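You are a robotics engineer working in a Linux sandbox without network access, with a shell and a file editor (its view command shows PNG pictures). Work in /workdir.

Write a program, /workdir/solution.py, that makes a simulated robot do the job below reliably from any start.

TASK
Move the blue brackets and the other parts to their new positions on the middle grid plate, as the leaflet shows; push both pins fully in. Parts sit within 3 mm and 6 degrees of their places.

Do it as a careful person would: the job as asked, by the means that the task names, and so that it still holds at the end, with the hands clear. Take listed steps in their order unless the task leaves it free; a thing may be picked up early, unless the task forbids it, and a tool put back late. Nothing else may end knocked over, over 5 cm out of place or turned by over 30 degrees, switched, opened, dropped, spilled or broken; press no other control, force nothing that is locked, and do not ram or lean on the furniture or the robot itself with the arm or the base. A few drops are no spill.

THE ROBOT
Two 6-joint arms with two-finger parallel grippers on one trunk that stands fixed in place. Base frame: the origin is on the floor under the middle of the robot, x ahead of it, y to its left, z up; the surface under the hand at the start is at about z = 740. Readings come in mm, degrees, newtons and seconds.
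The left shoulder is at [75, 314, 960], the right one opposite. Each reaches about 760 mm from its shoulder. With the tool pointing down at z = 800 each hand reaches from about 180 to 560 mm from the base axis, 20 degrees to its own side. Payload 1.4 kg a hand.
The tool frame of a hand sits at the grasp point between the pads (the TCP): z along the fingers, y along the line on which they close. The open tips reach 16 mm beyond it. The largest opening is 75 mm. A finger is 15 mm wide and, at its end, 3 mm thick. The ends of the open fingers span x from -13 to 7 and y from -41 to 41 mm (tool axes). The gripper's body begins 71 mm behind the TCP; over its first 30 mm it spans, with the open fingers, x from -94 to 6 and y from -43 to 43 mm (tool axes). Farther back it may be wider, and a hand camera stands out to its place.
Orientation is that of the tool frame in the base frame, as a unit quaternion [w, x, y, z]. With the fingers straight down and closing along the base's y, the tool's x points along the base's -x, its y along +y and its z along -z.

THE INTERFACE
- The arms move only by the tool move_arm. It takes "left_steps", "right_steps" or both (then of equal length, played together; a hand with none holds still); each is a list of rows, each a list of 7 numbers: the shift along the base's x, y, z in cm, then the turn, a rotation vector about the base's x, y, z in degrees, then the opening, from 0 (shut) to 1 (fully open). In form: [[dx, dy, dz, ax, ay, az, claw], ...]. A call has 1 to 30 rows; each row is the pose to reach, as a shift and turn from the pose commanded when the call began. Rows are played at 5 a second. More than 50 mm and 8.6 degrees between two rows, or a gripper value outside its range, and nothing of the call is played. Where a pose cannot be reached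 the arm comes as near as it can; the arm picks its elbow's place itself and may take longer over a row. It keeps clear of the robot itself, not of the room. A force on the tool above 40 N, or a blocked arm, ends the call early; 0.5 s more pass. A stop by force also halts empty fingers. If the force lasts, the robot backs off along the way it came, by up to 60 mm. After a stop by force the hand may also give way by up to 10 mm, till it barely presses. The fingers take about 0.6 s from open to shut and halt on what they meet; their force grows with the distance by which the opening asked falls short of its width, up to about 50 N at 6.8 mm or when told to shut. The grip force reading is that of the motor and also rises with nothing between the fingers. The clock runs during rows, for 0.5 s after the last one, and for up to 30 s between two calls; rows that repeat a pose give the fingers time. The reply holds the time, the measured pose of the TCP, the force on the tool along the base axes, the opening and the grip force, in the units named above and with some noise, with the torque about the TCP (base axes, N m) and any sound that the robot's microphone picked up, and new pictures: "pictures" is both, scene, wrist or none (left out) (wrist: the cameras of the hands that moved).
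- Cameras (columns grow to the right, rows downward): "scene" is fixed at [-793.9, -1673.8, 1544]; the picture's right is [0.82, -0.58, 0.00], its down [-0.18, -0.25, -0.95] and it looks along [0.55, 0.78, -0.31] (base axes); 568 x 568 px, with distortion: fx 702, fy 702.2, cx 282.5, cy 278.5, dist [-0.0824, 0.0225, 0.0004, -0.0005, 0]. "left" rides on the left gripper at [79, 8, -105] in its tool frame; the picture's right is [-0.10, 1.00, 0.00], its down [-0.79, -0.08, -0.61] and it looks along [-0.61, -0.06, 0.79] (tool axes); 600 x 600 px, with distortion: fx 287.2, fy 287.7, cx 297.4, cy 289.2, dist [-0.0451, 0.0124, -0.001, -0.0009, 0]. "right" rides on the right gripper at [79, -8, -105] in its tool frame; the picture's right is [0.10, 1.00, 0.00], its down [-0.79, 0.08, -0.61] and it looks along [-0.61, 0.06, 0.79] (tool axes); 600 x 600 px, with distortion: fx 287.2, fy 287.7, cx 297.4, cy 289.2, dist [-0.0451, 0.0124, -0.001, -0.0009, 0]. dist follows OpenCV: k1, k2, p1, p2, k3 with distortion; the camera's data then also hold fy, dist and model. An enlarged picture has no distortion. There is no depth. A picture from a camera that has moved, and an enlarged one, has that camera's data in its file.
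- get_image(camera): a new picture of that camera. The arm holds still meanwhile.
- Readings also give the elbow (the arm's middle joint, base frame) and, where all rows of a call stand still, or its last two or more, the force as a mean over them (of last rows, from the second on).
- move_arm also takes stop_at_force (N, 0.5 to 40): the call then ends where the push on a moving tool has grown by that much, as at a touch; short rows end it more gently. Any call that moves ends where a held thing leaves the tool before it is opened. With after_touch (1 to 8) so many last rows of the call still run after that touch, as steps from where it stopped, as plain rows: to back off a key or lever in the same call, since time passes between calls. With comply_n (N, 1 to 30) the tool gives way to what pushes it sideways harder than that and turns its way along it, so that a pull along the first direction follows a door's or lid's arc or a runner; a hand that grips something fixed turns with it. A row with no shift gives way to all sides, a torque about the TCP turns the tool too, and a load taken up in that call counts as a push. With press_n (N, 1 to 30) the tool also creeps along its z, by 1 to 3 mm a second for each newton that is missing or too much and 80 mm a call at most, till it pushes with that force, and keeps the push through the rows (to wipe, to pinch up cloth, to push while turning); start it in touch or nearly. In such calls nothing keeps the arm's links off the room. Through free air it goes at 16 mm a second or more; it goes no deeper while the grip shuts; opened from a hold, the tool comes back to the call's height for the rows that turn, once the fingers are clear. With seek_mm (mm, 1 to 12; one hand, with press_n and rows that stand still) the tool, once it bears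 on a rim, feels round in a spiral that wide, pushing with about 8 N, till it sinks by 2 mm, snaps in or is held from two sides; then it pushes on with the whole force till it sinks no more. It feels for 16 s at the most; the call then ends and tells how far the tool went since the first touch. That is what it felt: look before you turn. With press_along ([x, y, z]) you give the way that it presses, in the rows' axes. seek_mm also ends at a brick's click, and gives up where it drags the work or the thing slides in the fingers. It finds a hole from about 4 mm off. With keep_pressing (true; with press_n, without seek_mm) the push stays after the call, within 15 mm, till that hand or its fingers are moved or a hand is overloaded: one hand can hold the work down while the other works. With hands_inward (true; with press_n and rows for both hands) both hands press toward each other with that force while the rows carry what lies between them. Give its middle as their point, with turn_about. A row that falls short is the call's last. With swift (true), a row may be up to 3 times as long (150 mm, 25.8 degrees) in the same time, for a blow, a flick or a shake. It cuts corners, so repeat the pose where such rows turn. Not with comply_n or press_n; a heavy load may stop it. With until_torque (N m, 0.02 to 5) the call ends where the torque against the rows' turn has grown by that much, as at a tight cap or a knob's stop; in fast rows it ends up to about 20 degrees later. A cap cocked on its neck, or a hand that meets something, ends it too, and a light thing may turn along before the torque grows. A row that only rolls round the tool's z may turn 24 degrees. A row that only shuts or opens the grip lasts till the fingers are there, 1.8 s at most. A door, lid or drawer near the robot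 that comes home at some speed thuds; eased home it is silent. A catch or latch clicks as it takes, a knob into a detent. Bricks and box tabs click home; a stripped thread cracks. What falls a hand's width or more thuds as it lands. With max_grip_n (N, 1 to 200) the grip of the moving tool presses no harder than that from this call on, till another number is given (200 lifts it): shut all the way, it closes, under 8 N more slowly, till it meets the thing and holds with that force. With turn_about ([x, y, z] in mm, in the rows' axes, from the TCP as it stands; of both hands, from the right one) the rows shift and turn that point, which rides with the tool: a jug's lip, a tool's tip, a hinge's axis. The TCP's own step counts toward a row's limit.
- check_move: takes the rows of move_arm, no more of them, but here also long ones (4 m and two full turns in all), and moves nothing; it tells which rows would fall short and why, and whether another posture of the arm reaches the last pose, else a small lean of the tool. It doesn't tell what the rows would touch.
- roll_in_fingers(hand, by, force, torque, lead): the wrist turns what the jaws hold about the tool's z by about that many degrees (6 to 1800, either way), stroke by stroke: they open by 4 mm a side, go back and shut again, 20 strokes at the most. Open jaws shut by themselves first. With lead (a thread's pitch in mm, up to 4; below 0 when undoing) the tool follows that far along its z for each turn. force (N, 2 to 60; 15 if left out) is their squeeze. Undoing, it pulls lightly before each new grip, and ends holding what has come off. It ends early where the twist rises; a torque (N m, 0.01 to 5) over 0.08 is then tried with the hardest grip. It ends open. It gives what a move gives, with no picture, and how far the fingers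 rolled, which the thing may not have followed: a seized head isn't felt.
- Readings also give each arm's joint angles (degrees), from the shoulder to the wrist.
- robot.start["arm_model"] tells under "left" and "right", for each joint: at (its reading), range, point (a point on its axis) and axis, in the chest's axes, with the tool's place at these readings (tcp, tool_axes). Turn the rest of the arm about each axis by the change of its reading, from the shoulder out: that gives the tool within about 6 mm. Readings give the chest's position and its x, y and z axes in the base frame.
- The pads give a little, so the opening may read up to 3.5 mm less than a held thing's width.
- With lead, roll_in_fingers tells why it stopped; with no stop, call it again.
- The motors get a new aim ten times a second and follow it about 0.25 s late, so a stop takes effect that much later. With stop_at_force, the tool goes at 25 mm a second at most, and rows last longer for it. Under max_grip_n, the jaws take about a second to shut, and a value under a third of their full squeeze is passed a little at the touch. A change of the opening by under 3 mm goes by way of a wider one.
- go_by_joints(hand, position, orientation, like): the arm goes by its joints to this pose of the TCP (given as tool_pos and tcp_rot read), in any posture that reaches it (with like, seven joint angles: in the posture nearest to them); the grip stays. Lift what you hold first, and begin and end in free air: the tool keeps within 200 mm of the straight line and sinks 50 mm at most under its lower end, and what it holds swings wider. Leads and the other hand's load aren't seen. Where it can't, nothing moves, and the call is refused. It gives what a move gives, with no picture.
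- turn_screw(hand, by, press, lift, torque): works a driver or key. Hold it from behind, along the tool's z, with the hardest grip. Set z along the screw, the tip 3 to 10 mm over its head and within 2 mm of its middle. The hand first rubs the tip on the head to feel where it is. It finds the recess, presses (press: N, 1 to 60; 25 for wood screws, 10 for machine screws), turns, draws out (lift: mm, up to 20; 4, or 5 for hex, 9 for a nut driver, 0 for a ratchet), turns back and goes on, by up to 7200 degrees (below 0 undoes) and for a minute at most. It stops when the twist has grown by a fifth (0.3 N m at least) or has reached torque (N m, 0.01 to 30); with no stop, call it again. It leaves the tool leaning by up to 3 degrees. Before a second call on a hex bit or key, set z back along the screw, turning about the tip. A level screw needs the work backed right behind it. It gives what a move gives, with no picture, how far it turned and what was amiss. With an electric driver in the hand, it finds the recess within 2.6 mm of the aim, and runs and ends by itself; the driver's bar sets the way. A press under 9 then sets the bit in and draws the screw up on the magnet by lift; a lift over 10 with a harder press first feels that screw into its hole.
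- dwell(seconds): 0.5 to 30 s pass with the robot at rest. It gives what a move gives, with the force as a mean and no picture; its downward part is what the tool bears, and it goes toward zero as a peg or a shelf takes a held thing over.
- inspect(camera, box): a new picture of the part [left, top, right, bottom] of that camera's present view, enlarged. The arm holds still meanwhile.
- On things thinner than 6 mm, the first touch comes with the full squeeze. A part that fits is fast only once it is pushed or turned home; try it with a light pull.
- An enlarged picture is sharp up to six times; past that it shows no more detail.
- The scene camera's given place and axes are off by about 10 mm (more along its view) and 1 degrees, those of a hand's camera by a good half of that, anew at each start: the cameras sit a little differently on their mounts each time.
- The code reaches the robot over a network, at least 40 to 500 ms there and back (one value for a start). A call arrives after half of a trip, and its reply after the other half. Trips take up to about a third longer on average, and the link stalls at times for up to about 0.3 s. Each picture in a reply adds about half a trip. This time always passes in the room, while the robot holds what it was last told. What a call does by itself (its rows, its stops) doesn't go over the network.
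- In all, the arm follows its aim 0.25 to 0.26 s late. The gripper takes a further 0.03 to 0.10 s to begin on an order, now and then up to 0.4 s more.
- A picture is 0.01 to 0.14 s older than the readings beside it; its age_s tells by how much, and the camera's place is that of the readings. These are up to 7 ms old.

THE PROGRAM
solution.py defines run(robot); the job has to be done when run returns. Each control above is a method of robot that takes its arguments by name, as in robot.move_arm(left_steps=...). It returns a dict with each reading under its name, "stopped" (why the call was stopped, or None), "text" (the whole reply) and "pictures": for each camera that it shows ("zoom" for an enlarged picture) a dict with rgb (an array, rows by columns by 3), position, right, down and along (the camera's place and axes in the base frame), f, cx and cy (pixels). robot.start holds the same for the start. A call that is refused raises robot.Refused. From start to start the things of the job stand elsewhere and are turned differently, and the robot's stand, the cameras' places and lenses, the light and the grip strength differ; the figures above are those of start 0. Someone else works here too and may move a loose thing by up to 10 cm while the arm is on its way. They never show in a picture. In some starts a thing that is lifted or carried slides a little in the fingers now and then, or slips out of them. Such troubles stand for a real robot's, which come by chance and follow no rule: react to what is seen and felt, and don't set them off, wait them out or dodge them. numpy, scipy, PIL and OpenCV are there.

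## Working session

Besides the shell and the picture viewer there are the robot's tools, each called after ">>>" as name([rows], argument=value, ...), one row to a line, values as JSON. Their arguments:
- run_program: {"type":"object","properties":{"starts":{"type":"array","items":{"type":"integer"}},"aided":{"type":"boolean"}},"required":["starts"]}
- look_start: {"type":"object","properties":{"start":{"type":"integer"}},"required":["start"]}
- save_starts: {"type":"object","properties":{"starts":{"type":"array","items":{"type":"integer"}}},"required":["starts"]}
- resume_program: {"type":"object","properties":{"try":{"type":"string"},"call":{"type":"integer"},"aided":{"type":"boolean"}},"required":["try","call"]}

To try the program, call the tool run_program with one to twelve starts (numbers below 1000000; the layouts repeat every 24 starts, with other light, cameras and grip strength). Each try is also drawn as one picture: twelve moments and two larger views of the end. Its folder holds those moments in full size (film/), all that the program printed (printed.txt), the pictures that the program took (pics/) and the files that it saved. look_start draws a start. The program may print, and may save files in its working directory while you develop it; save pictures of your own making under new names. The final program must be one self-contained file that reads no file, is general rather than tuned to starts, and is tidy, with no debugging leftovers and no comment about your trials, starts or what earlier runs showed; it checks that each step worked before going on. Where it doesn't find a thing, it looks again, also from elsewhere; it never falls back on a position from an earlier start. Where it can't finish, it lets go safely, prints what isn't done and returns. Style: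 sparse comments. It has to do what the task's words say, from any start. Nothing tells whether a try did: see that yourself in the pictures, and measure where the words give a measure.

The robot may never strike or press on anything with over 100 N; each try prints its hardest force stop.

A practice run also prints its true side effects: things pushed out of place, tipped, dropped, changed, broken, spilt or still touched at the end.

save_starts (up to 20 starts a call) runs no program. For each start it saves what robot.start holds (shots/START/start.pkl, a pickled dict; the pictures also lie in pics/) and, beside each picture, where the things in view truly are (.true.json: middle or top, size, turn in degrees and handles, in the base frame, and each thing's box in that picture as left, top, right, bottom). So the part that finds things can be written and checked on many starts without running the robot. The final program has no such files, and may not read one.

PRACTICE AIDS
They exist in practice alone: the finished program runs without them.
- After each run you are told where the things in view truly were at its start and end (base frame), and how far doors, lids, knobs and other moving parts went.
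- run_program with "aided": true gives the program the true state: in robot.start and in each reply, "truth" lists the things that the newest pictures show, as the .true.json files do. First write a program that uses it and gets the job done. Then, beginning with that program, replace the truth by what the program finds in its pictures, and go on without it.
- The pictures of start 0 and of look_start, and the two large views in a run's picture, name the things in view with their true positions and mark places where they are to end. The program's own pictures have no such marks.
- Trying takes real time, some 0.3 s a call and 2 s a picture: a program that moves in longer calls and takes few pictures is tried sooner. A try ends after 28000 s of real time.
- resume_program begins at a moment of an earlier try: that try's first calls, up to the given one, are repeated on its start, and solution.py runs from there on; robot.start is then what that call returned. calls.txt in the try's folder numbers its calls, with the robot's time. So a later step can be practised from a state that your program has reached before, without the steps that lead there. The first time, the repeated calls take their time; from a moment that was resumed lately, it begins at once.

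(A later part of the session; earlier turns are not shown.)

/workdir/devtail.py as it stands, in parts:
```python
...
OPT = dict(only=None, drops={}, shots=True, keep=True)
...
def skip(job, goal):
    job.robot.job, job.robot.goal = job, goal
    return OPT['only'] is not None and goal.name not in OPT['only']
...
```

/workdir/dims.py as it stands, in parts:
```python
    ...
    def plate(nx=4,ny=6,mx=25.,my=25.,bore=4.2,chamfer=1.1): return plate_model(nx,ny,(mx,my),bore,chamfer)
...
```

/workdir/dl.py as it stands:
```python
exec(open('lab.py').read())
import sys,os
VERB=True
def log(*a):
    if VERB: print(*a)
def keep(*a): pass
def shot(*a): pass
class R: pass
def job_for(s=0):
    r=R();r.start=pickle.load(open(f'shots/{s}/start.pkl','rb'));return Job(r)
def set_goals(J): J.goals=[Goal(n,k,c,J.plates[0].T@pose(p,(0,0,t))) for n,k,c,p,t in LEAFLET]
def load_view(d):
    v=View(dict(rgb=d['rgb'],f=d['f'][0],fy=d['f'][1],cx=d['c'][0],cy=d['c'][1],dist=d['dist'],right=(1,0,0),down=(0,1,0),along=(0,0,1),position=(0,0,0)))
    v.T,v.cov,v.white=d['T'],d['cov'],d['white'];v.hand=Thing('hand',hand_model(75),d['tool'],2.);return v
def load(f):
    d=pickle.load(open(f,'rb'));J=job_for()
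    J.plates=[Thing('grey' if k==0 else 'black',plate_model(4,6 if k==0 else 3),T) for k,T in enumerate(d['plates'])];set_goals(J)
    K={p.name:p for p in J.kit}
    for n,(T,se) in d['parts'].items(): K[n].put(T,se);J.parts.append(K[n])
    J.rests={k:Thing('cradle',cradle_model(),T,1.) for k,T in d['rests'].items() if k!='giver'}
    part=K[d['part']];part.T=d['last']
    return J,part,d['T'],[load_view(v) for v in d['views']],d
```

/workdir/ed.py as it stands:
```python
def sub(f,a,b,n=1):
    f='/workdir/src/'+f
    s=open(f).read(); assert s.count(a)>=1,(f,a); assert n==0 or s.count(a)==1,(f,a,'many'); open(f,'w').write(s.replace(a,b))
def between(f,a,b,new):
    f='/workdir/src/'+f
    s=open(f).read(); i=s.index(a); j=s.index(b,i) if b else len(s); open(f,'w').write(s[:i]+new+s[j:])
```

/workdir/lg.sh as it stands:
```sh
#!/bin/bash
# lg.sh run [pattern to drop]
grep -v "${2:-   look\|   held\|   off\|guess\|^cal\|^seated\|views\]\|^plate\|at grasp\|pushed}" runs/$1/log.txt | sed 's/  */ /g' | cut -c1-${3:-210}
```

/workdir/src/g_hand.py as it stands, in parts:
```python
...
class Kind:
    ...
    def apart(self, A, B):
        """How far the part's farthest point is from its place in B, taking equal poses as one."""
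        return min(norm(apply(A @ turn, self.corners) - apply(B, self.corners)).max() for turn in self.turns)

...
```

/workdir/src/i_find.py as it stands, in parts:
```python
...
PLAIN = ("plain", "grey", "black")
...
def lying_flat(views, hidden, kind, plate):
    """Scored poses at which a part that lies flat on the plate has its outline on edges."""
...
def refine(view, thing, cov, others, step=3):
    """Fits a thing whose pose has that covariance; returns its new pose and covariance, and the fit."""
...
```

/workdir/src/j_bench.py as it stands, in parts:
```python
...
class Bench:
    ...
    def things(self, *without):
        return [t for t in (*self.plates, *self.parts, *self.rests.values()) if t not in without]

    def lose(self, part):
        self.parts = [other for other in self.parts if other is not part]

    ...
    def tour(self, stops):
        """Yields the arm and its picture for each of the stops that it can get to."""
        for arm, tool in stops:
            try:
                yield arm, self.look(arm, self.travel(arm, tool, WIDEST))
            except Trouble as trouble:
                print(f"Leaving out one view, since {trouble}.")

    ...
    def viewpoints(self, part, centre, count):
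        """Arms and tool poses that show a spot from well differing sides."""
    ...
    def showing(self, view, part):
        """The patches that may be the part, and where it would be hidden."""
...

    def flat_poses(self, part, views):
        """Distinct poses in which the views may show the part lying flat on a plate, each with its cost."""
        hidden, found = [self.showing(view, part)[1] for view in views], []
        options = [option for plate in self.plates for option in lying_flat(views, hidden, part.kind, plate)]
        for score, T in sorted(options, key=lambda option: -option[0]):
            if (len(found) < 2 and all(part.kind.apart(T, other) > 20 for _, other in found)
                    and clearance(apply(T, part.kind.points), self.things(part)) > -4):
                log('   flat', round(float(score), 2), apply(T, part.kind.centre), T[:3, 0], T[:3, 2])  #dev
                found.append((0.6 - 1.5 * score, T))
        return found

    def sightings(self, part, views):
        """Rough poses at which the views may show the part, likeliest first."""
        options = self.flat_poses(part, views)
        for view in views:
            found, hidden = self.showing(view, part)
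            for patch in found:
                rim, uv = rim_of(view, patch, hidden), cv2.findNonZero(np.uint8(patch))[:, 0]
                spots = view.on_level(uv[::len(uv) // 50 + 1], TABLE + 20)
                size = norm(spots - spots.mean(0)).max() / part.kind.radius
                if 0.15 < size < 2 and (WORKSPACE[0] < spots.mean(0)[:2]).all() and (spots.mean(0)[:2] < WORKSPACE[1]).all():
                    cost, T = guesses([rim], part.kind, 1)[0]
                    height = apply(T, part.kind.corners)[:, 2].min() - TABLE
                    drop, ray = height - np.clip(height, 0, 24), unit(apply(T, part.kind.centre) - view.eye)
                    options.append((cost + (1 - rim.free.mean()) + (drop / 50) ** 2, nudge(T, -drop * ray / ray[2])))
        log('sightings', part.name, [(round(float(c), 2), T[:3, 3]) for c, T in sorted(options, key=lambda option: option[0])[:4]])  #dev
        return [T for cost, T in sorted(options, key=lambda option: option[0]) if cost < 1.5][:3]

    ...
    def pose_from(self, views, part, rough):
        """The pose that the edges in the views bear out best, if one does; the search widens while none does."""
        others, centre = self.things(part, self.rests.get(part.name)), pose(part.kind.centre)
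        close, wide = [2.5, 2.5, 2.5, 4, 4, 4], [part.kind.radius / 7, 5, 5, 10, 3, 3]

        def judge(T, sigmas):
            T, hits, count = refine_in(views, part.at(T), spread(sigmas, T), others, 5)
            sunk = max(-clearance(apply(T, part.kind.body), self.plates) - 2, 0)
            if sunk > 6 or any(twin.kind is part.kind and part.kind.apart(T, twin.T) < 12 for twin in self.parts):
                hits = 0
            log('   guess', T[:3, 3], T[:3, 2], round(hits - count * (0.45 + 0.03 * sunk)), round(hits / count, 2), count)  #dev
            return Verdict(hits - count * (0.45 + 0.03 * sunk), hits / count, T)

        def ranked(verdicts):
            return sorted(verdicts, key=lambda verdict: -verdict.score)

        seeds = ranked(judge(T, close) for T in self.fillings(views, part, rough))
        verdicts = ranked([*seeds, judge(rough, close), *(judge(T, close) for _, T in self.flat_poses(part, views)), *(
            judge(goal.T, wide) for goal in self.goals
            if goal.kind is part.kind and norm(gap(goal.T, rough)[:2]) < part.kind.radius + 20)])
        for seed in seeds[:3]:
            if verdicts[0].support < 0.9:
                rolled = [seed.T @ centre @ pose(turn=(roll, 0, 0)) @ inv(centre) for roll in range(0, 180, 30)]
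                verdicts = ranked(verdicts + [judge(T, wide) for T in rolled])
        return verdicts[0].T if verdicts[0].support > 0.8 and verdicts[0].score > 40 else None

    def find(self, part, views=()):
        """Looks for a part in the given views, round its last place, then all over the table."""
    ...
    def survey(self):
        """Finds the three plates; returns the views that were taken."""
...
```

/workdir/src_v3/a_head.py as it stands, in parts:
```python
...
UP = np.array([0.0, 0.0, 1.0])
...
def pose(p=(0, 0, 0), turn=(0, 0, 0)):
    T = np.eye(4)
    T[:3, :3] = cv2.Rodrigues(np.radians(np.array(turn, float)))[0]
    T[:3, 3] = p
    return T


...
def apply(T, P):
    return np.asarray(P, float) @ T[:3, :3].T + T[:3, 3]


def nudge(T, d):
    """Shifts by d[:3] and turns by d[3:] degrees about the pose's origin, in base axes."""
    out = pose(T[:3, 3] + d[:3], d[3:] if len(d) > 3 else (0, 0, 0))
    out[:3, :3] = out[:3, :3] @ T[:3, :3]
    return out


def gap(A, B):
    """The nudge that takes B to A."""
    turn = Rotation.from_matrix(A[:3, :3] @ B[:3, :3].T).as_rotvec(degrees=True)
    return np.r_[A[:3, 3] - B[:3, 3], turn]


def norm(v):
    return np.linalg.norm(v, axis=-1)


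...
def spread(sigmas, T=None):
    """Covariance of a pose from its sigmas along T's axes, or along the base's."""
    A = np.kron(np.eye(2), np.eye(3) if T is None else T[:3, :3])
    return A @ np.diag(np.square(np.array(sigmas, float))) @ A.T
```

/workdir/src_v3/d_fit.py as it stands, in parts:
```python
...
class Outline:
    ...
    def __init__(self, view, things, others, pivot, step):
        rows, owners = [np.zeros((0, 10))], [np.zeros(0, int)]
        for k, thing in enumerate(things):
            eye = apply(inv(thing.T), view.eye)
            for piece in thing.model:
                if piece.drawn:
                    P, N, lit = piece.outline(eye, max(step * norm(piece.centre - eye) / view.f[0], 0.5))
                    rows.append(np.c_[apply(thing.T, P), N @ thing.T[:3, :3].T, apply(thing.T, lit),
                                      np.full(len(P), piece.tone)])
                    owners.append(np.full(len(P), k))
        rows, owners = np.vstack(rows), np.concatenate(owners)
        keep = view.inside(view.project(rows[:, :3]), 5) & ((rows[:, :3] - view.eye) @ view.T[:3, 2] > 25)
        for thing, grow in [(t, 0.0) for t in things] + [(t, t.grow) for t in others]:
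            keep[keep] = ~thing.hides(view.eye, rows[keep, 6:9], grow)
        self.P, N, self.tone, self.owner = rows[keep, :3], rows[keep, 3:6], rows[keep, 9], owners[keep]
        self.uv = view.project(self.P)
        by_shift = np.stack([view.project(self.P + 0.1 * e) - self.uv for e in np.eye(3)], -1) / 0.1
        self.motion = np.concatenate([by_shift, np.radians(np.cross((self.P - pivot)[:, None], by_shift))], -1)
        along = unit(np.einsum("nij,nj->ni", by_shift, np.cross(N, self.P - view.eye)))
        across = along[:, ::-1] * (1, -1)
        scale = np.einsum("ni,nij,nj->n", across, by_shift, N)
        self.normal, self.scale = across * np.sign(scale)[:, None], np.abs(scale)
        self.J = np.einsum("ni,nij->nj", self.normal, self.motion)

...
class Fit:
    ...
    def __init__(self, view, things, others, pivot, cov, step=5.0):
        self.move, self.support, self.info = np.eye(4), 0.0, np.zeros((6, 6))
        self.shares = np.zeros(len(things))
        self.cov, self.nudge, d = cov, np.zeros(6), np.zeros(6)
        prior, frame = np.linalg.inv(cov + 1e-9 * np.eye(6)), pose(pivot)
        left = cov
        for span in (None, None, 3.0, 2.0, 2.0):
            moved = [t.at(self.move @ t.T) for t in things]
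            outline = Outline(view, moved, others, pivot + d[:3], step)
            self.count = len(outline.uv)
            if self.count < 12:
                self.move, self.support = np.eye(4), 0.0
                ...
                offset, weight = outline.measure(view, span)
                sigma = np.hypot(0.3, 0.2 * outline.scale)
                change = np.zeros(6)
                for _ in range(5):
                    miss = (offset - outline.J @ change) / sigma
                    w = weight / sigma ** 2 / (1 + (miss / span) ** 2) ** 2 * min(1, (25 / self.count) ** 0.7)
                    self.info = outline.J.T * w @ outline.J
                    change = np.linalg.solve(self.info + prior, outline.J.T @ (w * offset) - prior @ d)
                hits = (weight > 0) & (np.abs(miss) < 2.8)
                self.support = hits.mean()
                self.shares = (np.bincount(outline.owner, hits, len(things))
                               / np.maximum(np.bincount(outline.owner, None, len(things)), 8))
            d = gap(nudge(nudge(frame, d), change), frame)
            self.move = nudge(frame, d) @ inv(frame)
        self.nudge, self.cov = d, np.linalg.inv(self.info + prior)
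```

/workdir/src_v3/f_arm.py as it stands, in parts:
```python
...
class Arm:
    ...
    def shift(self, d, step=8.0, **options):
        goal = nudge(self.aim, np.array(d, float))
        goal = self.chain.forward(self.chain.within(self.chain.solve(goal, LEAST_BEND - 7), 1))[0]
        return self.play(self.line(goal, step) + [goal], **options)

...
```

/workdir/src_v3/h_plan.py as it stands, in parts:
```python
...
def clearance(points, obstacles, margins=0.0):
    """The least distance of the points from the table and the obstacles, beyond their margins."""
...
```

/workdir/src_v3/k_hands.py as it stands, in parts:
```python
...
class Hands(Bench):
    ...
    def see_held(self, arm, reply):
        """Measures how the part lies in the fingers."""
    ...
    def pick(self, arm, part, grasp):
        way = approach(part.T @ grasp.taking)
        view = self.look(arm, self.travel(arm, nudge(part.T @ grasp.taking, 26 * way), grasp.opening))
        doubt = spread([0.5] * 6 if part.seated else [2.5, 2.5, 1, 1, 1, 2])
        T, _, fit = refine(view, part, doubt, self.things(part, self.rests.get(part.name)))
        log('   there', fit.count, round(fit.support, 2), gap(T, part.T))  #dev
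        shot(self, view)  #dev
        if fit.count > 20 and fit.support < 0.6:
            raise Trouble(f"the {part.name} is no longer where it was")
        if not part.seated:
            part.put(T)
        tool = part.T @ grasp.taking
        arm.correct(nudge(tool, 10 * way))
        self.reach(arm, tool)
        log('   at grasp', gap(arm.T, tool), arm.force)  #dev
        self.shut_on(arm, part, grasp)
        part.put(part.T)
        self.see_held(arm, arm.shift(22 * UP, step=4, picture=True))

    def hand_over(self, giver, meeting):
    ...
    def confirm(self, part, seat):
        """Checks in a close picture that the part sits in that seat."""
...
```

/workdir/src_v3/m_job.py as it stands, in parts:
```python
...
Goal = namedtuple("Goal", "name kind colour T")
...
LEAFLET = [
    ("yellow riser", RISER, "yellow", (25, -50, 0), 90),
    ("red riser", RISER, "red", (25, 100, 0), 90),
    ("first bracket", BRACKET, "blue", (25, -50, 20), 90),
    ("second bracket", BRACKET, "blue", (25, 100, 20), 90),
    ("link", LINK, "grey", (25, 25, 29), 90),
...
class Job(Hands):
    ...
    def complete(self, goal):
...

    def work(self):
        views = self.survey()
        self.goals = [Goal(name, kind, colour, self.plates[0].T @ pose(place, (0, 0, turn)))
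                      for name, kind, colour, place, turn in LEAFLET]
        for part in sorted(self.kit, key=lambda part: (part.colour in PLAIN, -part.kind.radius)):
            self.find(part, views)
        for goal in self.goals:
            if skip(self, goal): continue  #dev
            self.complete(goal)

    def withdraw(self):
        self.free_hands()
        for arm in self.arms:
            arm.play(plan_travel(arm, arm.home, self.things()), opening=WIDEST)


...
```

```bash
cd /workdir; python3 - <<'EOF'
from ed import *
between('j_bench.py','    def flat_poses(','    def sightings(','''    def flat_poses(self, part, views):
        """The two likeliest poses in which the views show the part lying flat on a plate."""
        hidden, found = [self.showing(view, part)[1] for view in views], []
        options = [option for plate in self.plates for option in lying_flat(views, hidden, part.kind, plate)]
        for score, T in sorted(options, key=lambda option: -option[0]):
            if (len(found) < 2 and all(part.kind.apart(T, other) > 20 for other in found)
                    and clearance(apply(T, part.kind.points), self.things(part)) > -4):
                log('   flat', round(float(score), 2), apply(T, part.kind.centre), T[:3, 0], T[:3, 2])  #dev
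                found.append(T)
        return found

''')
sub('j_bench.py',"options = self.flat_poses(part, views)","options = list(zip((0.3, 0.6), self.flat_poses(part, views)))")
sub('j_bench.py',"for _, T in self.flat_poses(part, views)","for T in self.flat_poses(part, views)")
EOF
cat > x3.py <<'EOF'
exec(open('dl.py').read())
NAME={'link':'drilled link','strip':'test strip','first pin':'clevis pin','second pin':'clevis pin'}
VS=[]
def log(*a):
    if a[0]=='   guess': VS.append(a[1:])
fs=sorted(f for p in sys.argv[2:] for f in glob.glob(f'runs/{p}/k*_study.pkl'))[int(sys.argv[1])::2]
n=0
for f in fs:
    if int(f.split('/k')[1][:3])<15: continue
    J,part,rough,views,d=load(f)
    if part.name not in NAME or not views or not d['truth']: continue
    tr=np.array([t['centre'] for t in d['truth'] if t['name']==NAME[part.name]]).reshape(-1,3)
    J.lose(part);VS.clear();T=J.pose_from(views,part,rough);n+=1
    c=apply(rough if T is None else T,part.kind.centre);dist=norm(tr-c).min() if len(tr) else 999
    top=max(VS,key=lambda v:v[2])
    if (T is None and dist<70) or (T is not None and dist>11) : print(f,part.name,'NONE' if T is None else 'WRONG',c,tr.tolist(),top[2:],flush=True)
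    elif T is not None and top[3]<0.9: print('   weak',f,part.name,top[2:],flush=True)
print(n)
EOF
export OMP_NUM_THREADS=1; (python3 x3.py 0 '019_start2[02345]' 019_start43 '018*' > o1.txt & python3 x3.py 1 '019_start2[02345]' 019_start43 '018*' > o2.txt; wait); cat o1.txt o2.txt
```

```text
runs/018_start19/k035_study.pkl first pin WRONG [499.45 413.54 747.27] [[542.0, -10.0, 801.0], [509.0, 407.0, 747.0]] (220, np.float64(0.99), 410)
   weak runs/019_start20/k024_study.pkl second pin (174, np.float64(0.85), 431)
runs/019_start23/k015_study.pkl second pin WRONG [400.06 467.95 765.03] [[394.0, 451.0, 764.0], [417.0, 409.0, 764.0]] (244, np.float64(0.98), 458)
runs/019_start23/k025_study.pkl second pin WRONG [426.7  221.15 747.34] [[419.0, 204.0, 747.0], [417.0, 409.0, 764.0]] (226, np.float64(0.99), 417)
runs/019_start23/k029_study.pkl first pin WRONG [ 310.24 -216.42  747.38] [[300.0, -232.0, 747.0], [514.0, 139.0, 767.0]] (237, np.float64(1.0), 434)
runs/019_start23/k037_study.pkl strip WRONG [543.49 262.47 762.85] [[536.0, 245.0, 763.0]] (327, np.float64(0.99), 603)
runs/019_start24/k023_study.pkl link WRONG [452.32  -0.61 766.31] [[442.0, -19.0, 766.0]] (472, np.float64(1.0), 865)
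runs/019_start24/k031_study.pkl first pin WRONG [533.24  37.28 766.93] [[490.0, 469.0, 763.0], [522.0, 20.0, 767.0]] (70, np.float64(0.99), 130)
runs/019_start24/k034_study.pkl first pin WRONG [533.05  37.31 766.89] [[490.0, 469.0, 763.0], [522.0, 20.0, 767.0]] (62, np.float64(0.99), 115)
runs/019_start24/k039_study.pkl first pin WRONG [533.13  37.26 767.12] [[490.0, 469.0, 763.0], [522.0, 20.0, 767.0]] (63, np.float64(1.0), 115)
runs/019_start24/k042_study.pkl first pin WRONG [533.17  37.28 766.9 ] [[490.0, 469.0, 763.0], [522.0, 20.0, 767.0]] (61, np.float64(0.99), 112)
runs/019_start24/k044_study.pkl first pin WRONG [533.25  37.4  766.95] [[490.0, 469.0, 763.0], [522.0, 20.0, 767.0]] (67, np.float64(0.99), 124)
runs/019_start24/k047_study.pkl first pin WRONG [533.74  37.39 767.  ] [[490.0, 469.0, 763.0], [522.0, 20.0, 767.0]] (188, np.float64(1.0), 341)
runs/019_start24/k056_study.pkl strip WRONG [610.25 246.07 762.98] [[595.0, 230.0, 763.0]] (238, np.float64(0.94), 488)
runs/019_start25/k032_study.pkl second pin WRONG [350.9  355.91 757.67] [[362.0, 366.0, 757.0], [542.0, -10.0, 801.0]] (233, np.float64(0.99), 431)
runs/019_start25/k040_study.pkl strip WRONG [680.92 444.47 755.32] [[693.0, 448.0, 755.0]] (426, np.float64(0.99), 785)
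runs/019_start43/k021_study.pkl link WRONG [ 611.01 -308.6   761.26] [[604.0, -318.0, 761.0]] (482, np.float64(0.99), 888)
runs/019_start43/k030_study.pkl first pin WRONG [431.64 467.78 763.52] [[542.0, -10.0, 801.0], [446.0, 462.0, 763.0]] (234, np.float64(0.99), 437)
37
runs/018_start19/k032_study.pkl second pin WRONG [482.76 394.46 747.24] [[492.0, 388.0, 747.0], [448.0, 463.0, 763.0]] (172, np.float64(0.99), 318)
runs/018_start19/k045_study.pkl strip WRONG [679.92 475.41 754.9 ] [[690.0, 464.0, 755.0]] (347, np.float64(0.97), 666)
runs/018_start21/k015_study.pkl second pin WRONG [382.95 442.44 764.38] [[413.0, 493.0, 764.0], [391.0, 450.0, 764.0]] (231, np.float64(0.97), 443)
runs/019_start20/k021_study.pkl link WRONG [ 514.92 -353.22  745.89] [[512.0, -342.0, 746.0]] (422, np.float64(0.94), 870)
runs/019_start22/k036_study.pkl first pin NONE [524.27  -5.59 762.8 ] [[518.0, 247.0, 767.0], [542.0, -10.0, 801.0]] (-11, np.float64(0.33), 88)
   weak runs/019_start22/k046_study.pkl strip (252, np.float64(0.89), 578)
runs/019_start23/k022_study.pkl link WRONG [ 620.07 -131.86  766.3 ] [[610.0, -150.0, 766.0]] (476, np.float64(0.99), 874)
runs/019_start23/k028_study.pkl first pin NONE [527.7   -8.01 769.17] [[542.0, -10.0, 801.0], [514.0, 139.0, 767.0]] (6, np.float64(0.5), 120)
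runs/019_start23/k035_study.pkl strip WRONG [555.31 478.43 755.36] [[549.0, 460.0, 755.0]] (399, np.float64(0.97), 768)
runs/019_start24/k021_study.pkl link WRONG [ 613.62 -332.81  745.77] [[608.0, -348.0, 746.0]] (471, np.float64(0.99), 869)
runs/019_start24/k027_study.pkl first pin WRONG [533.28  37.27 767.16] [[490.0, 469.0, 763.0], [522.0, 20.0, 767.0]] (100, np.float64(0.98), 188)
runs/019_start24/k038_study.pkl first pin WRONG [533.19  37.34 766.83] [[490.0, 469.0, 763.0], [522.0, 20.0, 767.0]] (65, np.float64(0.97), 125)
runs/019_start24/k050_study.pkl second pin WRONG [539.54 224.77 747.24] [[525.0, 207.0, 747.0], [542.0, -10.0, 801.0]] (186, np.float64(0.99), 341)
runs/019_start24/k058_study.pkl strip WRONG [617.64 209.96 763.04] [[603.0, 194.0, 763.0]] (246, np.float64(0.93), 509)
runs/019_start43/k035_study.pkl strip WRONG [707.72 516.01 743.52] [[722.0, 502.0, 743.0]] (352, np.float64(0.98), 659)
37
```

```bash
cd /workdir; ./lg.sh 019_start20 | sed -n '/^link ->/,$p' | cut -c1-200 | head -90
```

```text
link -> link right c0.4 w12 at[ 0. 0. 17.2] from [ 453.7 -399.8 739.7] z[ 0.4 0.1 -0.9] tilt-1 to [470. -10.6 760. ] call 109
 there 244 0.99 [-0.1 0.5 -0.2 1.3 -0.1 -0.2] [shot 41]
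 shut [-0.3 -0.3 0.3 0.1 -0.1 -0.1] [-0.7 0.9 0.5] 11.9 for 12
 !! call 116 TEST DROP at [447.2, -385.9, 768.3] w 11.8
 !! call 118 TEST DROP at [495.8, -286.0, 870.6] w 0.0
TROUBLE the link slipped out of the fingers 118
sightings link []
sightings link [(0.23, array([ 518. , -361.1, 759.1])), (0.39, array([ 508.7, -339.9, 748.7])), (0.67, array([556.6, -78.9, 826.9])), (0.75, array([456.1, 51.1, 783.4]))]
 [kept 21 study]
link -> link right c3.1 w26 at[24.2 -4.4 13. ] from [ 520. -365.2 745.8] z[ 0.2 0.1 -1. ] tilt0 to MEET left w12 at [ 0. -0. 16.5] call 127
 there 321 0.98 [ 0.1 0.3 -0.6 -0.1 -0.2 -0.1] [shot 44]
 shut [-0.7 0.8 -1.1 -0.1 0.1 -0.1] [2.1 0.1 5.1] 25.7 for 26
 now c3.1 w26 at[24.2 -4.4 13. ] from [ 519.5 -364.4 761.2] z[ 0.2 0.1 -1. ] tilt-0 to MEET left w12 at [ 0. -0. 16.5]
 shut [ 1.6 -1.2 0.7 -0.3 -0.3 0.1] [-1.9 1.8 0.5] 11.8 for 12
 again 1.2056940346067941 6.820725673590687
 confirm link 301 0.98 [ 0.6 -1.4 0.4 0. -0.6 -0.4]
 [kept 22 confirm] [shot 70]
second pin -> first pin left c0.4 w16 at[-12.5 0. 3.2] from [477. 406.9 760.6] z[ 0.6 0.3 -0.7] tilt0 to [531.1 -20.1 802. ] call 171
 there 92 0.93 [ 0.8 0. -0.4 0.5 -1. -0.1] [shot 71]
 shut [-0.5 0.6 0.1 0. -0.1 0. ] [0.6 0.6 1.2] 14.6 for 16
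 !! call 177 TEST DROP at [491.9, 50.4, 867.5] w 0.0
TROUBLE the second pin slipped out of the fingers 177
sightings second pin []
sightings second pin [(0.62, array([470.2, 72.1, 788.6])), (0.65, array([532.3, 69.6, 770.4])), (0.92, array([618.2, 217.7, 770.5])), (0.92, array([ 492.8, -149.7, 767.4]))]
 [kept 24 study]
second pin -> first pin left c2.5 w8 at[12. 0. -3.] from [486.6 71.9 768.1] z[ 0. -0.1 -1. ] tilt-1 to MEET right w16 at [-12.5 0. 3.6] call 186
 there 95 0.86 [-0.8 -0.2 -0.1 -0.2 -0. 0.6] [shot 74]
 shut [ 1.8 -1. -0.1 -0.1 -0.5 -0. ] [0.6 0.8 1. ] 6.9 for 8
 now c2.5 w8 at[12. 0. -3.] from [490.4 65.2 778.7] z[ 0.1 -0.1 -1. ] tilt2 to MEET right w16 at [-12.5 1.6 2.8]
 shut [ 0.8 0.9 0.2 0. -0. -0.1] [-0.8 -1.5 0.9] 14.3 for 16
 again 3.3088483028044133 -2.9911906384522804
 confirm second pin 105 1.0 [ 0.2 -0.2 -0.2 -0. 0. 0.1]
 [kept 25 confirm] [shot 102]
first pin -> second pin left c0.4 w16 at[-12.5 0. 3.2] from [455.5 449.9 760.7] z[ 0.6 0.4 -0.7] tilt3 to [530. 129.9 802. ] call 238
 there 92 0.95 [ 0.8 0. -0.4 0.3 -0.7 -0.2] [shot 103]
 shut [ 1.1 0.8 0.2 0.1 -0.3 0.1] [-0.5 -0.7 -0.1] 14.6 for 16
 !! call 246 TEST DROP at [442.5, 455.2, 793.5] w 0.0
TROUBLE the first pin slipped out of the fingers 246
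sightings first pin []
sightings first pin [(0.07, array([436.8, 443. , 767.8])), (0.13, array([439.4, 434.4, 768.4]))]
 [kept 27 study]
first pin -> second pin left c2.9 w8 at[22. 0. -3.] from [439.6 441.1 753.3] z[ 0.3 0.2 -0.9] tilt3 to MEET right w16 at [-12.5 3.4 -0. ] call 256
 there 105 0.99 [-0.3 -0.4 -0.1 0.3 -0.3 -0. ] [shot 105]
 shut [ 2.5 1.6 -0.9 0.4 -0.2 0.1] [-2.3 0. 7.6] 0.0 for 8
TROUBLE the fingers didn't get hold of the first pin 263
 [kept 28 study]
first pin -> second pin left c0.4 w16 at[-12.5 0. 3.2] from [447.6 454.3 750.2] z[ 0.5 0.2 -0.8] tilt2 to [530. 129.9 802. ] call 271
 there 87 1.0 [ 0.8 0.2 -0.9 0.2 -0.9 0.2] [shot 107]
 shut [-0.1 -1. 0.6 0.1 -0.2 0.1] [-1.4 -2.1 1.4] 14.5 for 16
 confirm first pin 105 1.0 [ 0.5 0.2 -0.2 -0. 0.1 -0.1]
 [kept 29 confirm] [shot 116]
second bracket -> third bracket right c0.1 w28 at[ 0. 0. 14.5] from [ 511.1 -175.9 760. ] z[ 0.3 0. -1. ] tilt0 to [470.6 -95.6 760. ] call 293
 there 211 0.96 [-0.2 0.1 0.4 -0.1 -0.1 0.1] [shot 117]
 shut [-0.7 0.3 -0.9 0.1 0.2 -0.1] [-2. -1. 2.3] 27.9 for 28
 confirm second bracket 335 0.99 [ 0.2 0.2 0.1 -0.1 -0.2 -0.1]
 [kept 30 confirm] [shot 123]
first pillar -> first pillar right c0.6 w20 at[ 0. 0. 11.9] from [ 486.8 -276. 760. ] z[ 0.5 0. -0.9] tilt0 to [444.2 104.2 760. ] call 307
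 there 71 0.97 [-0.2 -0.1 0.2 0.1 -0. -0. ] [shot 124]
 shut [-0.1 0.6 -1. 0. -0.3 0.3] [-0.9 -0.9 2. ] 18.4 for 20
 confirm first pillar 155 0.94 [ 0.5 0.5 -0.1 -0. -0.1 0. ]
 [kept 31 confirm] [shot 130]
second pillar -> second pillar right c0.2 w20 at[ 0. 0. 11.4] from [ 536.8 -275.7 760. ] z[ 0.3 0. -0.9] tilt0 to [444.9 4.2 760. ] call 322
 there 71 0.89 [-0. 0. 0.3 0.1 -0. -0. ] [shot 131]
 shut [ 0.5 0.2 0.2 -0. -0.2 0. ] [-0.6 -0.7 0.3] 18.4 for 20
 confirm second pillar 148 0.93 [0.1 0.3 0.2 0. 0.1 0. ]
 [kept 32 confirm] [shot 137]
strip -> strip left c8.0 w50 at[-30. -2.6 8.6] from [696.8 446.9 752.2] z[ 0.6 -0. -0.8] tilt17 to [444.5 54.2 778.2] call 336
 there 233 0.99 [ 0.1 -0.5 -0.9 -0. -0. -0.1] [shot 138]
 shut [ 2.2 0.3 0.7 0.1 -0.5 -0.4] [-6.3 -1.3 0.9] 0.0 for 50
TROUBLE the fingers didn't get hold of the strip 342
 [kept 33 study]
Traceback (most recent call last):
 File "solution.py", line 1757, in run
 stage()
 ~~~~~^^
 File "solution.py", line 1745, in work
 self.complete(goal)
 ~~~~~~~~~~~~~^^^^^^
 File "solution.py", line 1727, in complete
 self.fill(goal, part)
 ~~~~~~~~~^^^^^^^^^^^^
 File "solution.py", line 1705, in fill
 self.carry(part, goal)
 ~~~~~~~~~~^^^^^^^^^^^^
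 File "solution.py", line 1678, in carry
 raise Stuck(f"the {part.name} lies where the fingers can't take it")
<run_path>.Stuck: the strip lies where the fingers can't take it
```

```bash
cd /workdir; grep -n '!!' runs/01[3-9]*/log.txt | grep -v "TEST DROP" | cut -c1-250 | head -30; for s in 20 25; do cat runs/019_start$s/printed.txt | head -20; done; ./lg.sh 019_start25 "   look\|guess\|^cal\|^seated\|views\]\|^plate" | sed -n '/^link ->/,/^.* pin ->/p' | cut -c1-200 | tail -60
```

```text
runs/013_start2/log.txt:232:   !! call 101 stopped in row 5 (right hand): the force on the tool passed its limit at 43 N (the readings are from after the stop); the commanded pose is now the me | 
runs/013_start2/log.txt:241:   !! call 103 stopped in row 6 (right hand): the force on the tool passed its limit at 41 N (the readings are from after the stop); the commanded pose is now the me | 
runs/013_start2/log.txt:254:   !! call 106 stopped in row 5 (right hand): the force on the tool passed its limit at 42 N (the readings are from after the stop); the commanded pose is now the me | 
runs/013_start2/log.txt:268:   !! call 110 stopped in row 4 (right hand): the force on the tool passed its limit at 44 N (the readings are from after the stop); the commanded pose is now the me | 
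runs/013_start2/log.txt:277:   !! call 112 stopped in row 5 (right hand): the force on the tool passed its limit at 42 N (the readings are from after the stop); the commanded pose is now the me | 
runs/013_start2/log.txt:286:   !! call 114 stopped in row 2 (right hand): the force on the tool passed its limit at 44 N (the readings are from after the stop); the commanded pose is now the me | 
runs/013_start2/log.txt:299:   !! call 117 stopped in row 4 (right hand): the force on the tool passed its limit at 45 N (the readings are from after the stop); the commanded pose is now the me | 
runs/013_start2/log.txt:313:   !! call 121 stopped in row 2 (right hand): the force on the tool passed its limit at 42 N (the readings are from after the stop); the commanded pose is now the me | 
runs/013_start2/log.txt:322:   !! call 123 stopped in row 5 (right hand): the force on the tool passed its limit at 44 N (the readings are from after the stop); the commanded pose is now the me | 
runs/013_start2/log.txt:335:   !! call 126 stopped in row 5 (right hand): the force on the tool passed its limit at 43 N (the readings are from after the stop); the commanded pose is now the me | 
runs/013_start2/log.txt:349:   !! call 130 stopped in row 4 (right hand): the force on the tool passed its limit at 42 N (the readings are from after the stop); the commanded pose is now the me | 
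runs/013_start2/log.txt:358:   !! call 132 stopped in row 6 (right hand): the force on the tool passed its limit at 42 N (the readings are from after the stop); the commanded pose is now the me | 
runs/013_start3/log.txt:112:   !! call 58 stopped in row 9 (left hand): the held thing left the tool; the commanded pose is now the measured one | 
runs/013_start3/log.txt:242:   !! call 114 stopped in row 7 (left hand): the held thing left the tool; the commanded pose is now the measured one | 
runs/013_start4/log.txt:220:   !! call 98 stopped in row 4 (right hand): the force on the tool passed its limit at 41 N (the readings are from after the stop); the commanded pose is now the me | 
runs/013_start4/log.txt:229:   !! call 100 stopped in row 6 (right hand): the force on the tool passed its limit at 42 N (the readings are from after the stop); the commanded pose is now the me | 
runs/013_start4/log.txt:242:   !! call 103 stopped in row 4 (right hand): the force on the tool passed its limit at 45 N (the readings are from after the stop); the commanded pose is now the me | 
runs/013_start4/log.txt:256:   !! call 107 stopped in row 5 (right hand): the force on the tool passed its limit at 44 N (the readings are from after the stop); the commanded pose is now the me | 
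runs/013_start4/log.txt:265:   !! call 109 stopped in row 5 (right hand): the force on the tool passed its limit at 41 N (the readings are from after the stop); the commanded pose is now the me | 
runs/013_start4/log.txt:274:   !! call 111 stopped in row 3 (right hand): the force on the tool passed its limit at 43 N (the readings are from after the stop); the commanded pose is now the me | 
runs/013_start4/log.txt:287:   !! call 114 stopped in row 5 (right hand): the force on the tool passed its limit at 46 N (the readings are from after the stop); the commanded pose is now the me | 
runs/013_start4/log.txt:301:   !! call 118 stopped in row 3 (right hand): the force on the tool passed its limit at 44 N (the readings are from after the stop); the commanded pose is now the me | 
runs/013_start4/log.txt:310:   !! call 120 stopped in row 6 (right hand): the force on the tool passed its limit at 42 N (the readings are from after the stop); the commanded pose is now the me | 
runs/013_start4/log.txt:348:   !! call 130 stopped in row 8 (right hand): the force on the tool passed its limit at 49 N (the readings are from after the stop); the commanded pose is now the me | 
runs/013_start4/log.txt:353:   !! call 131 stopped in row 5 (right hand): the force on the tool passed its limit at 57 N (the readings are from after the stop); the commanded pose is now the me | 
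runs/013_start4/log.txt:493:   !! call 180 stopped in row 2 (right hand): the force on the tool passed its limit at 42 N (the readings are from after the stop); the commanded pose is now the me | 
runs/013_start7/log.txt:16:   !! call 13 stopped in row 9 (left hand): the held thing left the tool; the commanded pose is now the measured one | 
runs/013_start8/log.txt:44:   !! call 23 stopped in row 4 (right hand): the force on the tool passed its limit at 40 N (the readings are from after the stop); the commanded pose is now the me | 
runs/013_start8/log.txt:230:   !! call 98 stopped in row 6 (right hand): the force on the tool passed its limit at 44 N (the readings are from after the stop); the commanded pose is now the me | 
runs/013_start8/log.txt:239:   !! call 100 stopped in row 7 (right hand): the force on the tool passed its limit at 46 N (the readings are from after the stop); the commanded pose is now the me | 
Looking again, since the link slipped out of the fingers.
Looking again, since the second pin slipped out of the fingers.
Looking again, since the first pin slipped out of the fingers.
Looking again, since the fingers didn't get hold of the first pin.
Looking again, since the fingers didn't get hold of the strip.
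Stopped: the strip lies where the fingers can't take it.
Not done: strip.
Looking again, since the link slipped out of the fingers.
Looking again, since the link slipped out of the fingers.
Looking again, since the link doesn't seem to sit in its place.
Looking again, since the first pin slipped out of the fingers.
Looking again, since the second pin slipped out of the fingers.
Looking again, since the second pillar slipped out of the fingers.
Looking again, since the strip slipped out of the fingers.
Looking again, since the strip slipped out of the fingers.
Looking again, since the fingers didn't get hold of the strip.
All parts are in place and both pins are home.
sightings link []
sightings link [(0.45, array([415.3, -41.9, 843.6])), (0.5, array([371.3, -10. , 823.9])), (0.72, array([381.1, 8.9, 837.1])), (5.63, array([498.5, -93.5, 815.2]))]
 [kept 23 study]
link -> link right c3.1 w26 at[25.8 4.4 13. ] from [457.5 -5.6 766.6] z[ 0.3 0.1 -1. ] tilt-2 to MEET left w12 at [-12. 0. 16.5] call 147
 there 330 0.99 [ 0.1 -0.1 -0.5 0.5 0.1 -0.1] [shot 47]
 at grasp [-0. 0. 0.1 0.1 0.1 -0.2] [ 0. -0.3 0.8]
 shut [ 0.1 0.1 -0. 0.1 0.1 0.2] [ 1.4 -0.4 2.4] 25.9 for 26
 held link 244 0.98 [ 0.4 -0. -0.2 -0.3 0. -0.1] w 25.9 F [-0.2 -0.3 -3. ] [shot 48]
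 now c3.1 w26 at[25.8 4.4 13. ] from [456.1 -7.7 781.7] z[ 0.2 0.1 -1. ] tilt-1 to MEET left w12 at [-12. 0. 16.5]
 held link 241 0.93 [ 0.1 -0.1 -0.1 0.2 0.1 0.1] w 25.9 F [-2.9 -0.7 -1.7] [shot 49]
 offered 150 0.91 [ 2.5 -14.6 -12.1 -0.2 0.1 -0.1] [-3.3 0.7 -0.8] [-0.2 0.4 -0.9] [shot 50]
 offered 221 0.84 [0.4 4.3 3.1 2.8 0.7 0.3] [-1. 0.5 0.8] [-0.4 -0.2 -0.7] [shot 51]
 offered 214 0.92 [-1. -0.3 -0.8 -1.1 -0.9 0.3] [-1.7 0.5 1. ] [-0.8 0.5 -1.1] [shot 52]
 offered 202 0.88 [ 0.6 -1.9 -0.3 -2. -0.7 -0.1] [ 0.1 -0.5 0.5] [-0.9 -0.7 -1.2] [shot 53]
 shut [-0.5 0.1 -0.6 0.1 -0.1 0.1] [ 3.4 -0.1 -1.1] 11.6 for 12
 held link 137 0.99 [ 1.7 -2. -2.4 -3.2 1.5 -0.3] w 11.6 F [ 3.4 -0.1 -1.1] [shot 54]
 held link 135 0.98 [ 0. -0.1 -0.6 -1. 0.7 -0.2] w 11.6 F [0.5 0.2 0.4] [shot 55]
 off [-1.8 0.2 44. -0.7 1.4 -0.5] None lag [ 1.5 -1.7 0.2]
 held link 135 1.0 [ 0.1 0.1 -0.1 -0.2 0.1 -0.1] w 11.6 F [-0.6 1.1 -3.5] [shot 56]
 off [-1.2 3.5 24.6 0.3 0.8 0.6] None lag [ 2.7 -2.5 5.5]
 held link 135 0.97 [ 0.4 0.1 -0.2 -0.3 -0.6 -0.2] w 11.6 F [-1.9 0.7 -2.2] [shot 57]
 off [ 1.5 0.7 29.9 0.8 0.4 0.5] None lag [ 0.4 -1.9 4.5]
 held link 136 0.97 [ 0.3 0.1 -0.1 -0.1 -0.5 -0.1] w 11.6 F [ 5.3 -1.4 -1.9] [shot 58]
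 off [ 0.5 0.1 29.2 1.1 0.4 0.2] None lag [ 0.1 -2.9 5.1]
 held link 121 0.98 [ 0.2 0. -0. -0. -0. -0. ] w 11.6 F [ 3.7 -0.6 -0.4] [shot 59]
 off [-1.1 -0.9 22.1 0.7 -0. -0.1] None lag [ 1.1 -2.4 5. ]
 held link 127 0.98 [ 0.2 0. -0. -0. -0.1 -0. ] w 11.6 F [-2. 0.4 -1.5] [shot 60]
 off [ 0.4 0.4 16.8 0.1 -0.5 0.1] None lag [ 0.6 -3.3 2.6]
 held link 120 0.98 [ 0.1 0. -0. -0. -0.1 -0. ] w 11.6 F [ 0.1 -0.7 0. ] [shot 61]
 off [ 0.8 0.3 10.7 0.2 -0.5 0.1] None lag [ 0.3 -2.9 1.2]
 held link 116 0.99 [ 0.1 0. -0. -0. -0.2 -0. ] w 11.6 F [ 0.2 0.1 -0.9] [shot 62]
 off [ 0.9 -0.6 5.5 0.2 0.2 -0.1] None lag [-0.1 -2.2 1.2]
 held link 115 1.0 [ 0. 0. -0. -0. -0.1 -0. ] w 11.6 F [ 6.2 -2.5 -2.7] [shot 63]
 off [0.4 0.1 1.6 0.1 0.1 0.2] None lag [-0.6 -2.7 4.3]
 confirm link 303 0.99 [-0.4 4.2 0.2 0.1 -0.6 0. ]
 [kept 24 confirm] [shot 64]
 confirm link 280 1.0 [-0.4 3.8 -0.1 -0.1 -0.5 -0.1]
 [kept 25 confirm] [shot 65]
TROUBLE the link doesn't seem to sit in its place 184
 [kept 26 study]
link -> link left c1.0 w12 at[ 0. 0. 16.9] from [539.3 62.2 789.4] z[ 0. -0.3 -0.9] tilt-1 to [539.8 58. 789. ] call 190
 there 161 0.93 [-0.3 -2.3 0.4 0.5 1. -0.1] [shot 67]
 at grasp [-2.3 -0.9 -3.6 0. 0.6 -0. ] [ 4.8 -1.7 -2. ]
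 shut [-0.8 -0.9 -3.5 -0. 0.2 -0. ] [-0.3 -0.2 0.8] 11.8 for 12
 held link 139 0.9 [-0.9 -0.1 -0. 0.4 0.2 0.1] w 11.8 F [ 5.6 0.1 -2.8] [shot 68]
 held link 135 0.92 [-0.1 -0. 0.2 -0. 0.2 0.1] w 11.8 F [ 1.5 -1. -0.5] [shot 69]
 off [ 1.1 3.9 38.8 0.4 0.1 -0. ] None lag [-0.7 -3. 3.3]
 held link 135 0.92 [-0.1 -0. 0.2 -0. 0.2 0. ] w 11.8 F [-0.6 0.4 -0.7] [shot 70]
 off [ 0.2 1.9 32.1 0.2 0.2 -0.1] None lag [-0.3 -3.8 1.4]
 held link 128 0.94 [-0.1 -0. 0.1 -0. 0.2 -0. ] w 11.8 F [ 0.1 0.2 -1.1] [shot 71]
 off [-0.5 -0.1 22.9 0.1 0.3 -0.1] None lag [ 0.2 -2.8 1.8]
 held link 116 0.96 [-0.1 -0. 0.2 0. 0.3 0. ] w 11.8 F [ 2.6 -0.5 -1.4] [shot 72]
 off [-1.2 -0.2 10.5 -0.2 0.1 0. ] None lag [ 0.7 -2.4 4.3]
 held link 115 0.96 [-0. -0. 0.1 -0. 0.2 0. ] w 11.8 F [-4.1 1.2 -0.5] [shot 73]
 off [-0.4 -1.3 7.3 -0.4 0.1 -0.1] None lag [ 0.7 -1.8 2. ]
 held link 111 0.95 [ 0. -0. 0.2 -0. -0.1 0. ] w 11.8 F [-0.8 0. -0.9] [shot 74]
 off [-0.2 -1.5 2.1 -0.4 0.1 -0.2] None lag [ 0.3 -2.1 2.2]
 confirm link 300 1.0 [-0. 0.5 0.3 0. -0.7 0. ]
 [kept 27 confirm] [shot 75]
first pin -> first pin left c2.9 w8 at[22. 0. -3.] from [364.3 310.4 760.9] z[ 0.3 -0. -1. ] tilt-1 to MEET right w16 at [-12.5 3.2 -0. ] call 207
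```

```bash
cd /workdir; for r in 019_start20 019_start25 018_start17 018_start18 018_start19 018_start21 019_start22 019_start23 019_start24 019_start26; do grep -n -B6 -A3 'force on the tool passed' runs/$r/log.txt | sed 's/  */ /g' | cut -c1-200 | head -40; done; python3 - <<'EOF'
import pickle,numpy as np
for r in ['019_start20','019_start25']:
    C=pickle.load(open(f'/workdir/runs/{r}/calls.pkl','rb'))
    for i,(n,kw,rep,p) in enumerate(C):
        f=max(np.linalg.norm(rep.get(h+'_contact_force',[0])) for h in('left','right'))
        if f>20 or (rep.get('stopped') and 'test' not in rep['stopped']): print(r,i+1,n,round(f),rep.get('stopped'),rep['left_tool_pos'],rep['right_tool_pos'])
EOF
```

```text
118- look right 299 0.92 1 [-1.7 -1.2 1. -0. 0.1 -0.1]
119- there 173 0.89 [ 0.2 -0. 0. 0.3 -0.2 -0.1] [shot 12]
120- at grasp [-0.7 0.7 0.8 -0. 0.3 0.1] [-6.9 0. 2.1]
121- shut [-1.2 1.3 0.7 0.3 0.4 -0.2] [-1.7 -0.5 7.2] 29.5 for 28
122- look right 197 0.93 1 [-1.2 -0.7 -2.4 -0.1 0.4 -0.1]
123- held red riser 148 0.91 [ 2.3 -0.1 5.3 -2.6 0. 0.8] w 27.6 F [ 6.4 -0.2 -9. ] [shot 13]
124: !! call 58 stopped in row 4 (right hand): the force on the tool passed its limit at 40 N (the readings are from after the stop); the commanded pose is now the me | 
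125- look right 296 0.93 1 [-1.1 -2.3 0. -0.4 -0.1 0. ]
126- held red riser 142 0.91 [-0.6 0.2 1.5 0.3 -0.1 0. ] w 27.4 F [ 0.4 -0.8 -0.7] [shot 14]
127- off [-0.8 -1.6 31.3 -0.2 -0.4 -0. ] None lag [ 0.6 0.2 -8.1]
115- look right 293 0.97 1 [-1.4 -1.6 0.3 -0.2 -0. -0.1]
116- there 187 0.94 [ 0.1 -0.1 0.1 0.2 0. -0.1] [shot 13]
117- at grasp [ 0.5 1.5 0.1 0. -0.3 0.1] [3.2 0.1 3.1]
118- shut [-2. 1.8 2.3 0.4 0.6 -0. ] [-4.8 -0.3 5.1] 28.7 for 28
119- look right 190 0.98 1 [-1.1 -0.4 -2.8 -0.1 0.3 -0.1]
120- held red riser 158 0.98 [ 1. -0.1 2.9 -2.9 0. 0.8] w 27.5 F [ 2.3 1.3 -10.6] [shot 14]
121: !! call 60 stopped in row 4 (right hand): the force on the tool passed its limit at 40 N (the readings are from after the stop); the commanded pose is now the me | 
122- look right 274 0.95 1 [-0.5 -3.4 0.3 -0.5 -0.3 0.1]
123- held red riser 156 0.97 [-0.3 0.2 1.1 0.4 -0.1 -0.2] w 27.6 F [ 1. -0.7 -1.1] [shot 15]
124- off [-0.5 -4.5 31.4 -0.2 -0.8 0.4] None lag [ 0.9 1.4 -7.6]
019_start20 58 move_arm 6 stopped in row 4 (right hand): the force on the tool passed its limit at 40 N (the readings are from after the stop); the commanded pose is now the measured one [275.8, 458.6, 979.1] [629.4, -241.0, 788.8]
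019_start20 290 move_arm 20 None [501.3, 134.8, 808.8] [269.9, -424.2, 977.1]
019_start25 60 move_arm 8 stopped in row 4 (right hand): the force on the tool passed its limit at 40 N (the readings are from after the stop); the commanded pose is now the measured one [286.5, 450.5, 977.2] [629.6, -242.4, 788.4]
019_start25 285 move_arm 26 None [368.7, 366.8, 772.5] [268.3, -421.2, 981.4]
019_start25 286 move_arm 28 None [369.1, 366.5, 772.0] [268.3, -421.1, 981.4]
019_start25 287 move_arm 24 None [372.6, 368.3, 771.7] [268.3, -421.2, 981.4]
019_start25 361 move_arm 2 stopped in row 13 (right hand): the held thing left the tool; the commanded pose is now the measured one [285.7, 450.1, 978.4] [497.7, -86.0, 839.6]
```

```bash
cd /workdir; python3 - <<'EOF'
from ed import *
sub('k_hands.py',"""        self.see_held(arm, arm.shift(22 * UP, step=4, picture=True))
""","""        for lift in (22, 12, 12, 12):
            self.see_held(arm, arm.shift(lift * UP, step=4, picture=True))
            if clearance(apply(part.T, part.kind.points), self.things(part)) > 4:
                break
""")
sub('d_fit.py',"""        self.shares = np.zeros(len(things))
""","")
between('d_fit.py',"                hits = (weight > 0)","            d = gap(nudge(nudge","""                self.support = ((weight > 0) & (np.abs(miss) < 2.8)).mean()
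""")
sub('d_fit.py',"""        rows, owners = [np.zeros((0, 10))], [np.zeros(0, int)]
        for k, thing in enumerate(things):""","""        rows = [np.zeros((0, 10))]
        for thing in things:""")
sub('d_fit.py',"""                    owners.append(np.full(len(P), k))
        rows, owners = np.vstack(rows), np.concatenate(owners)
""","""        rows = np.vstack(rows)
""")
sub('d_fit.py',"self.P, N, self.tone, self.owner = rows[keep, :3], rows[keep, 3:6], rows[keep, 9], owners[keep]","self.P, N, self.tone = rows[keep, :3], rows[keep, 3:6], rows[keep, 9]")
between('m_job.py',"    def work(self):","    def withdraw(",'''    def review(self):
        """Looks over the finished fixture; a part that doesn't show in its place is looked at closely."""
        views = [view for _, view in self.tour(self.viewpoints(None, apply(self.plates[0].T, (-25, 15, 30)), 2))]
        for part in self.kit:
            fits = [refine(view, part, spread([0.7] * 6), self.things(part), 2)[2] for view in views]
            log('review', part.name, [(fit.count, round(float(fit.support), 2)) for fit in fits])  #dev
            if not any(fit.support > 0.7 for fit in fits):
                try:
                    self.confirm(part, part.T)
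                except Trouble as trouble:
                    print(f"Looking again, since {trouble}.")
                    self.lose(part)
        shot(self, views[0])  #dev

    def work(self):
        views = self.survey()
        self.goals = [Goal(name, kind, colour, self.plates[0].T @ pose(place, (0, 0, turn)))
                      for name, kind, colour, place, turn in LEAFLET]
        for part in sorted(self.kit, key=lambda part: (part.colour in PLAIN, -part.kind.radius)):
            self.find(part, views)
        for _ in range(3):
            for goal in self.goals:
                if skip(self, goal): continue  #dev
                self.complete(goal)
            if OPT['only']: return  #dev
            self.review()
            if all(map(self.filled, self.goals)):
                return

''')
EOF
echo "" > opt0.py; python3 build.py opt0.py
```

```text
1910 lines
```

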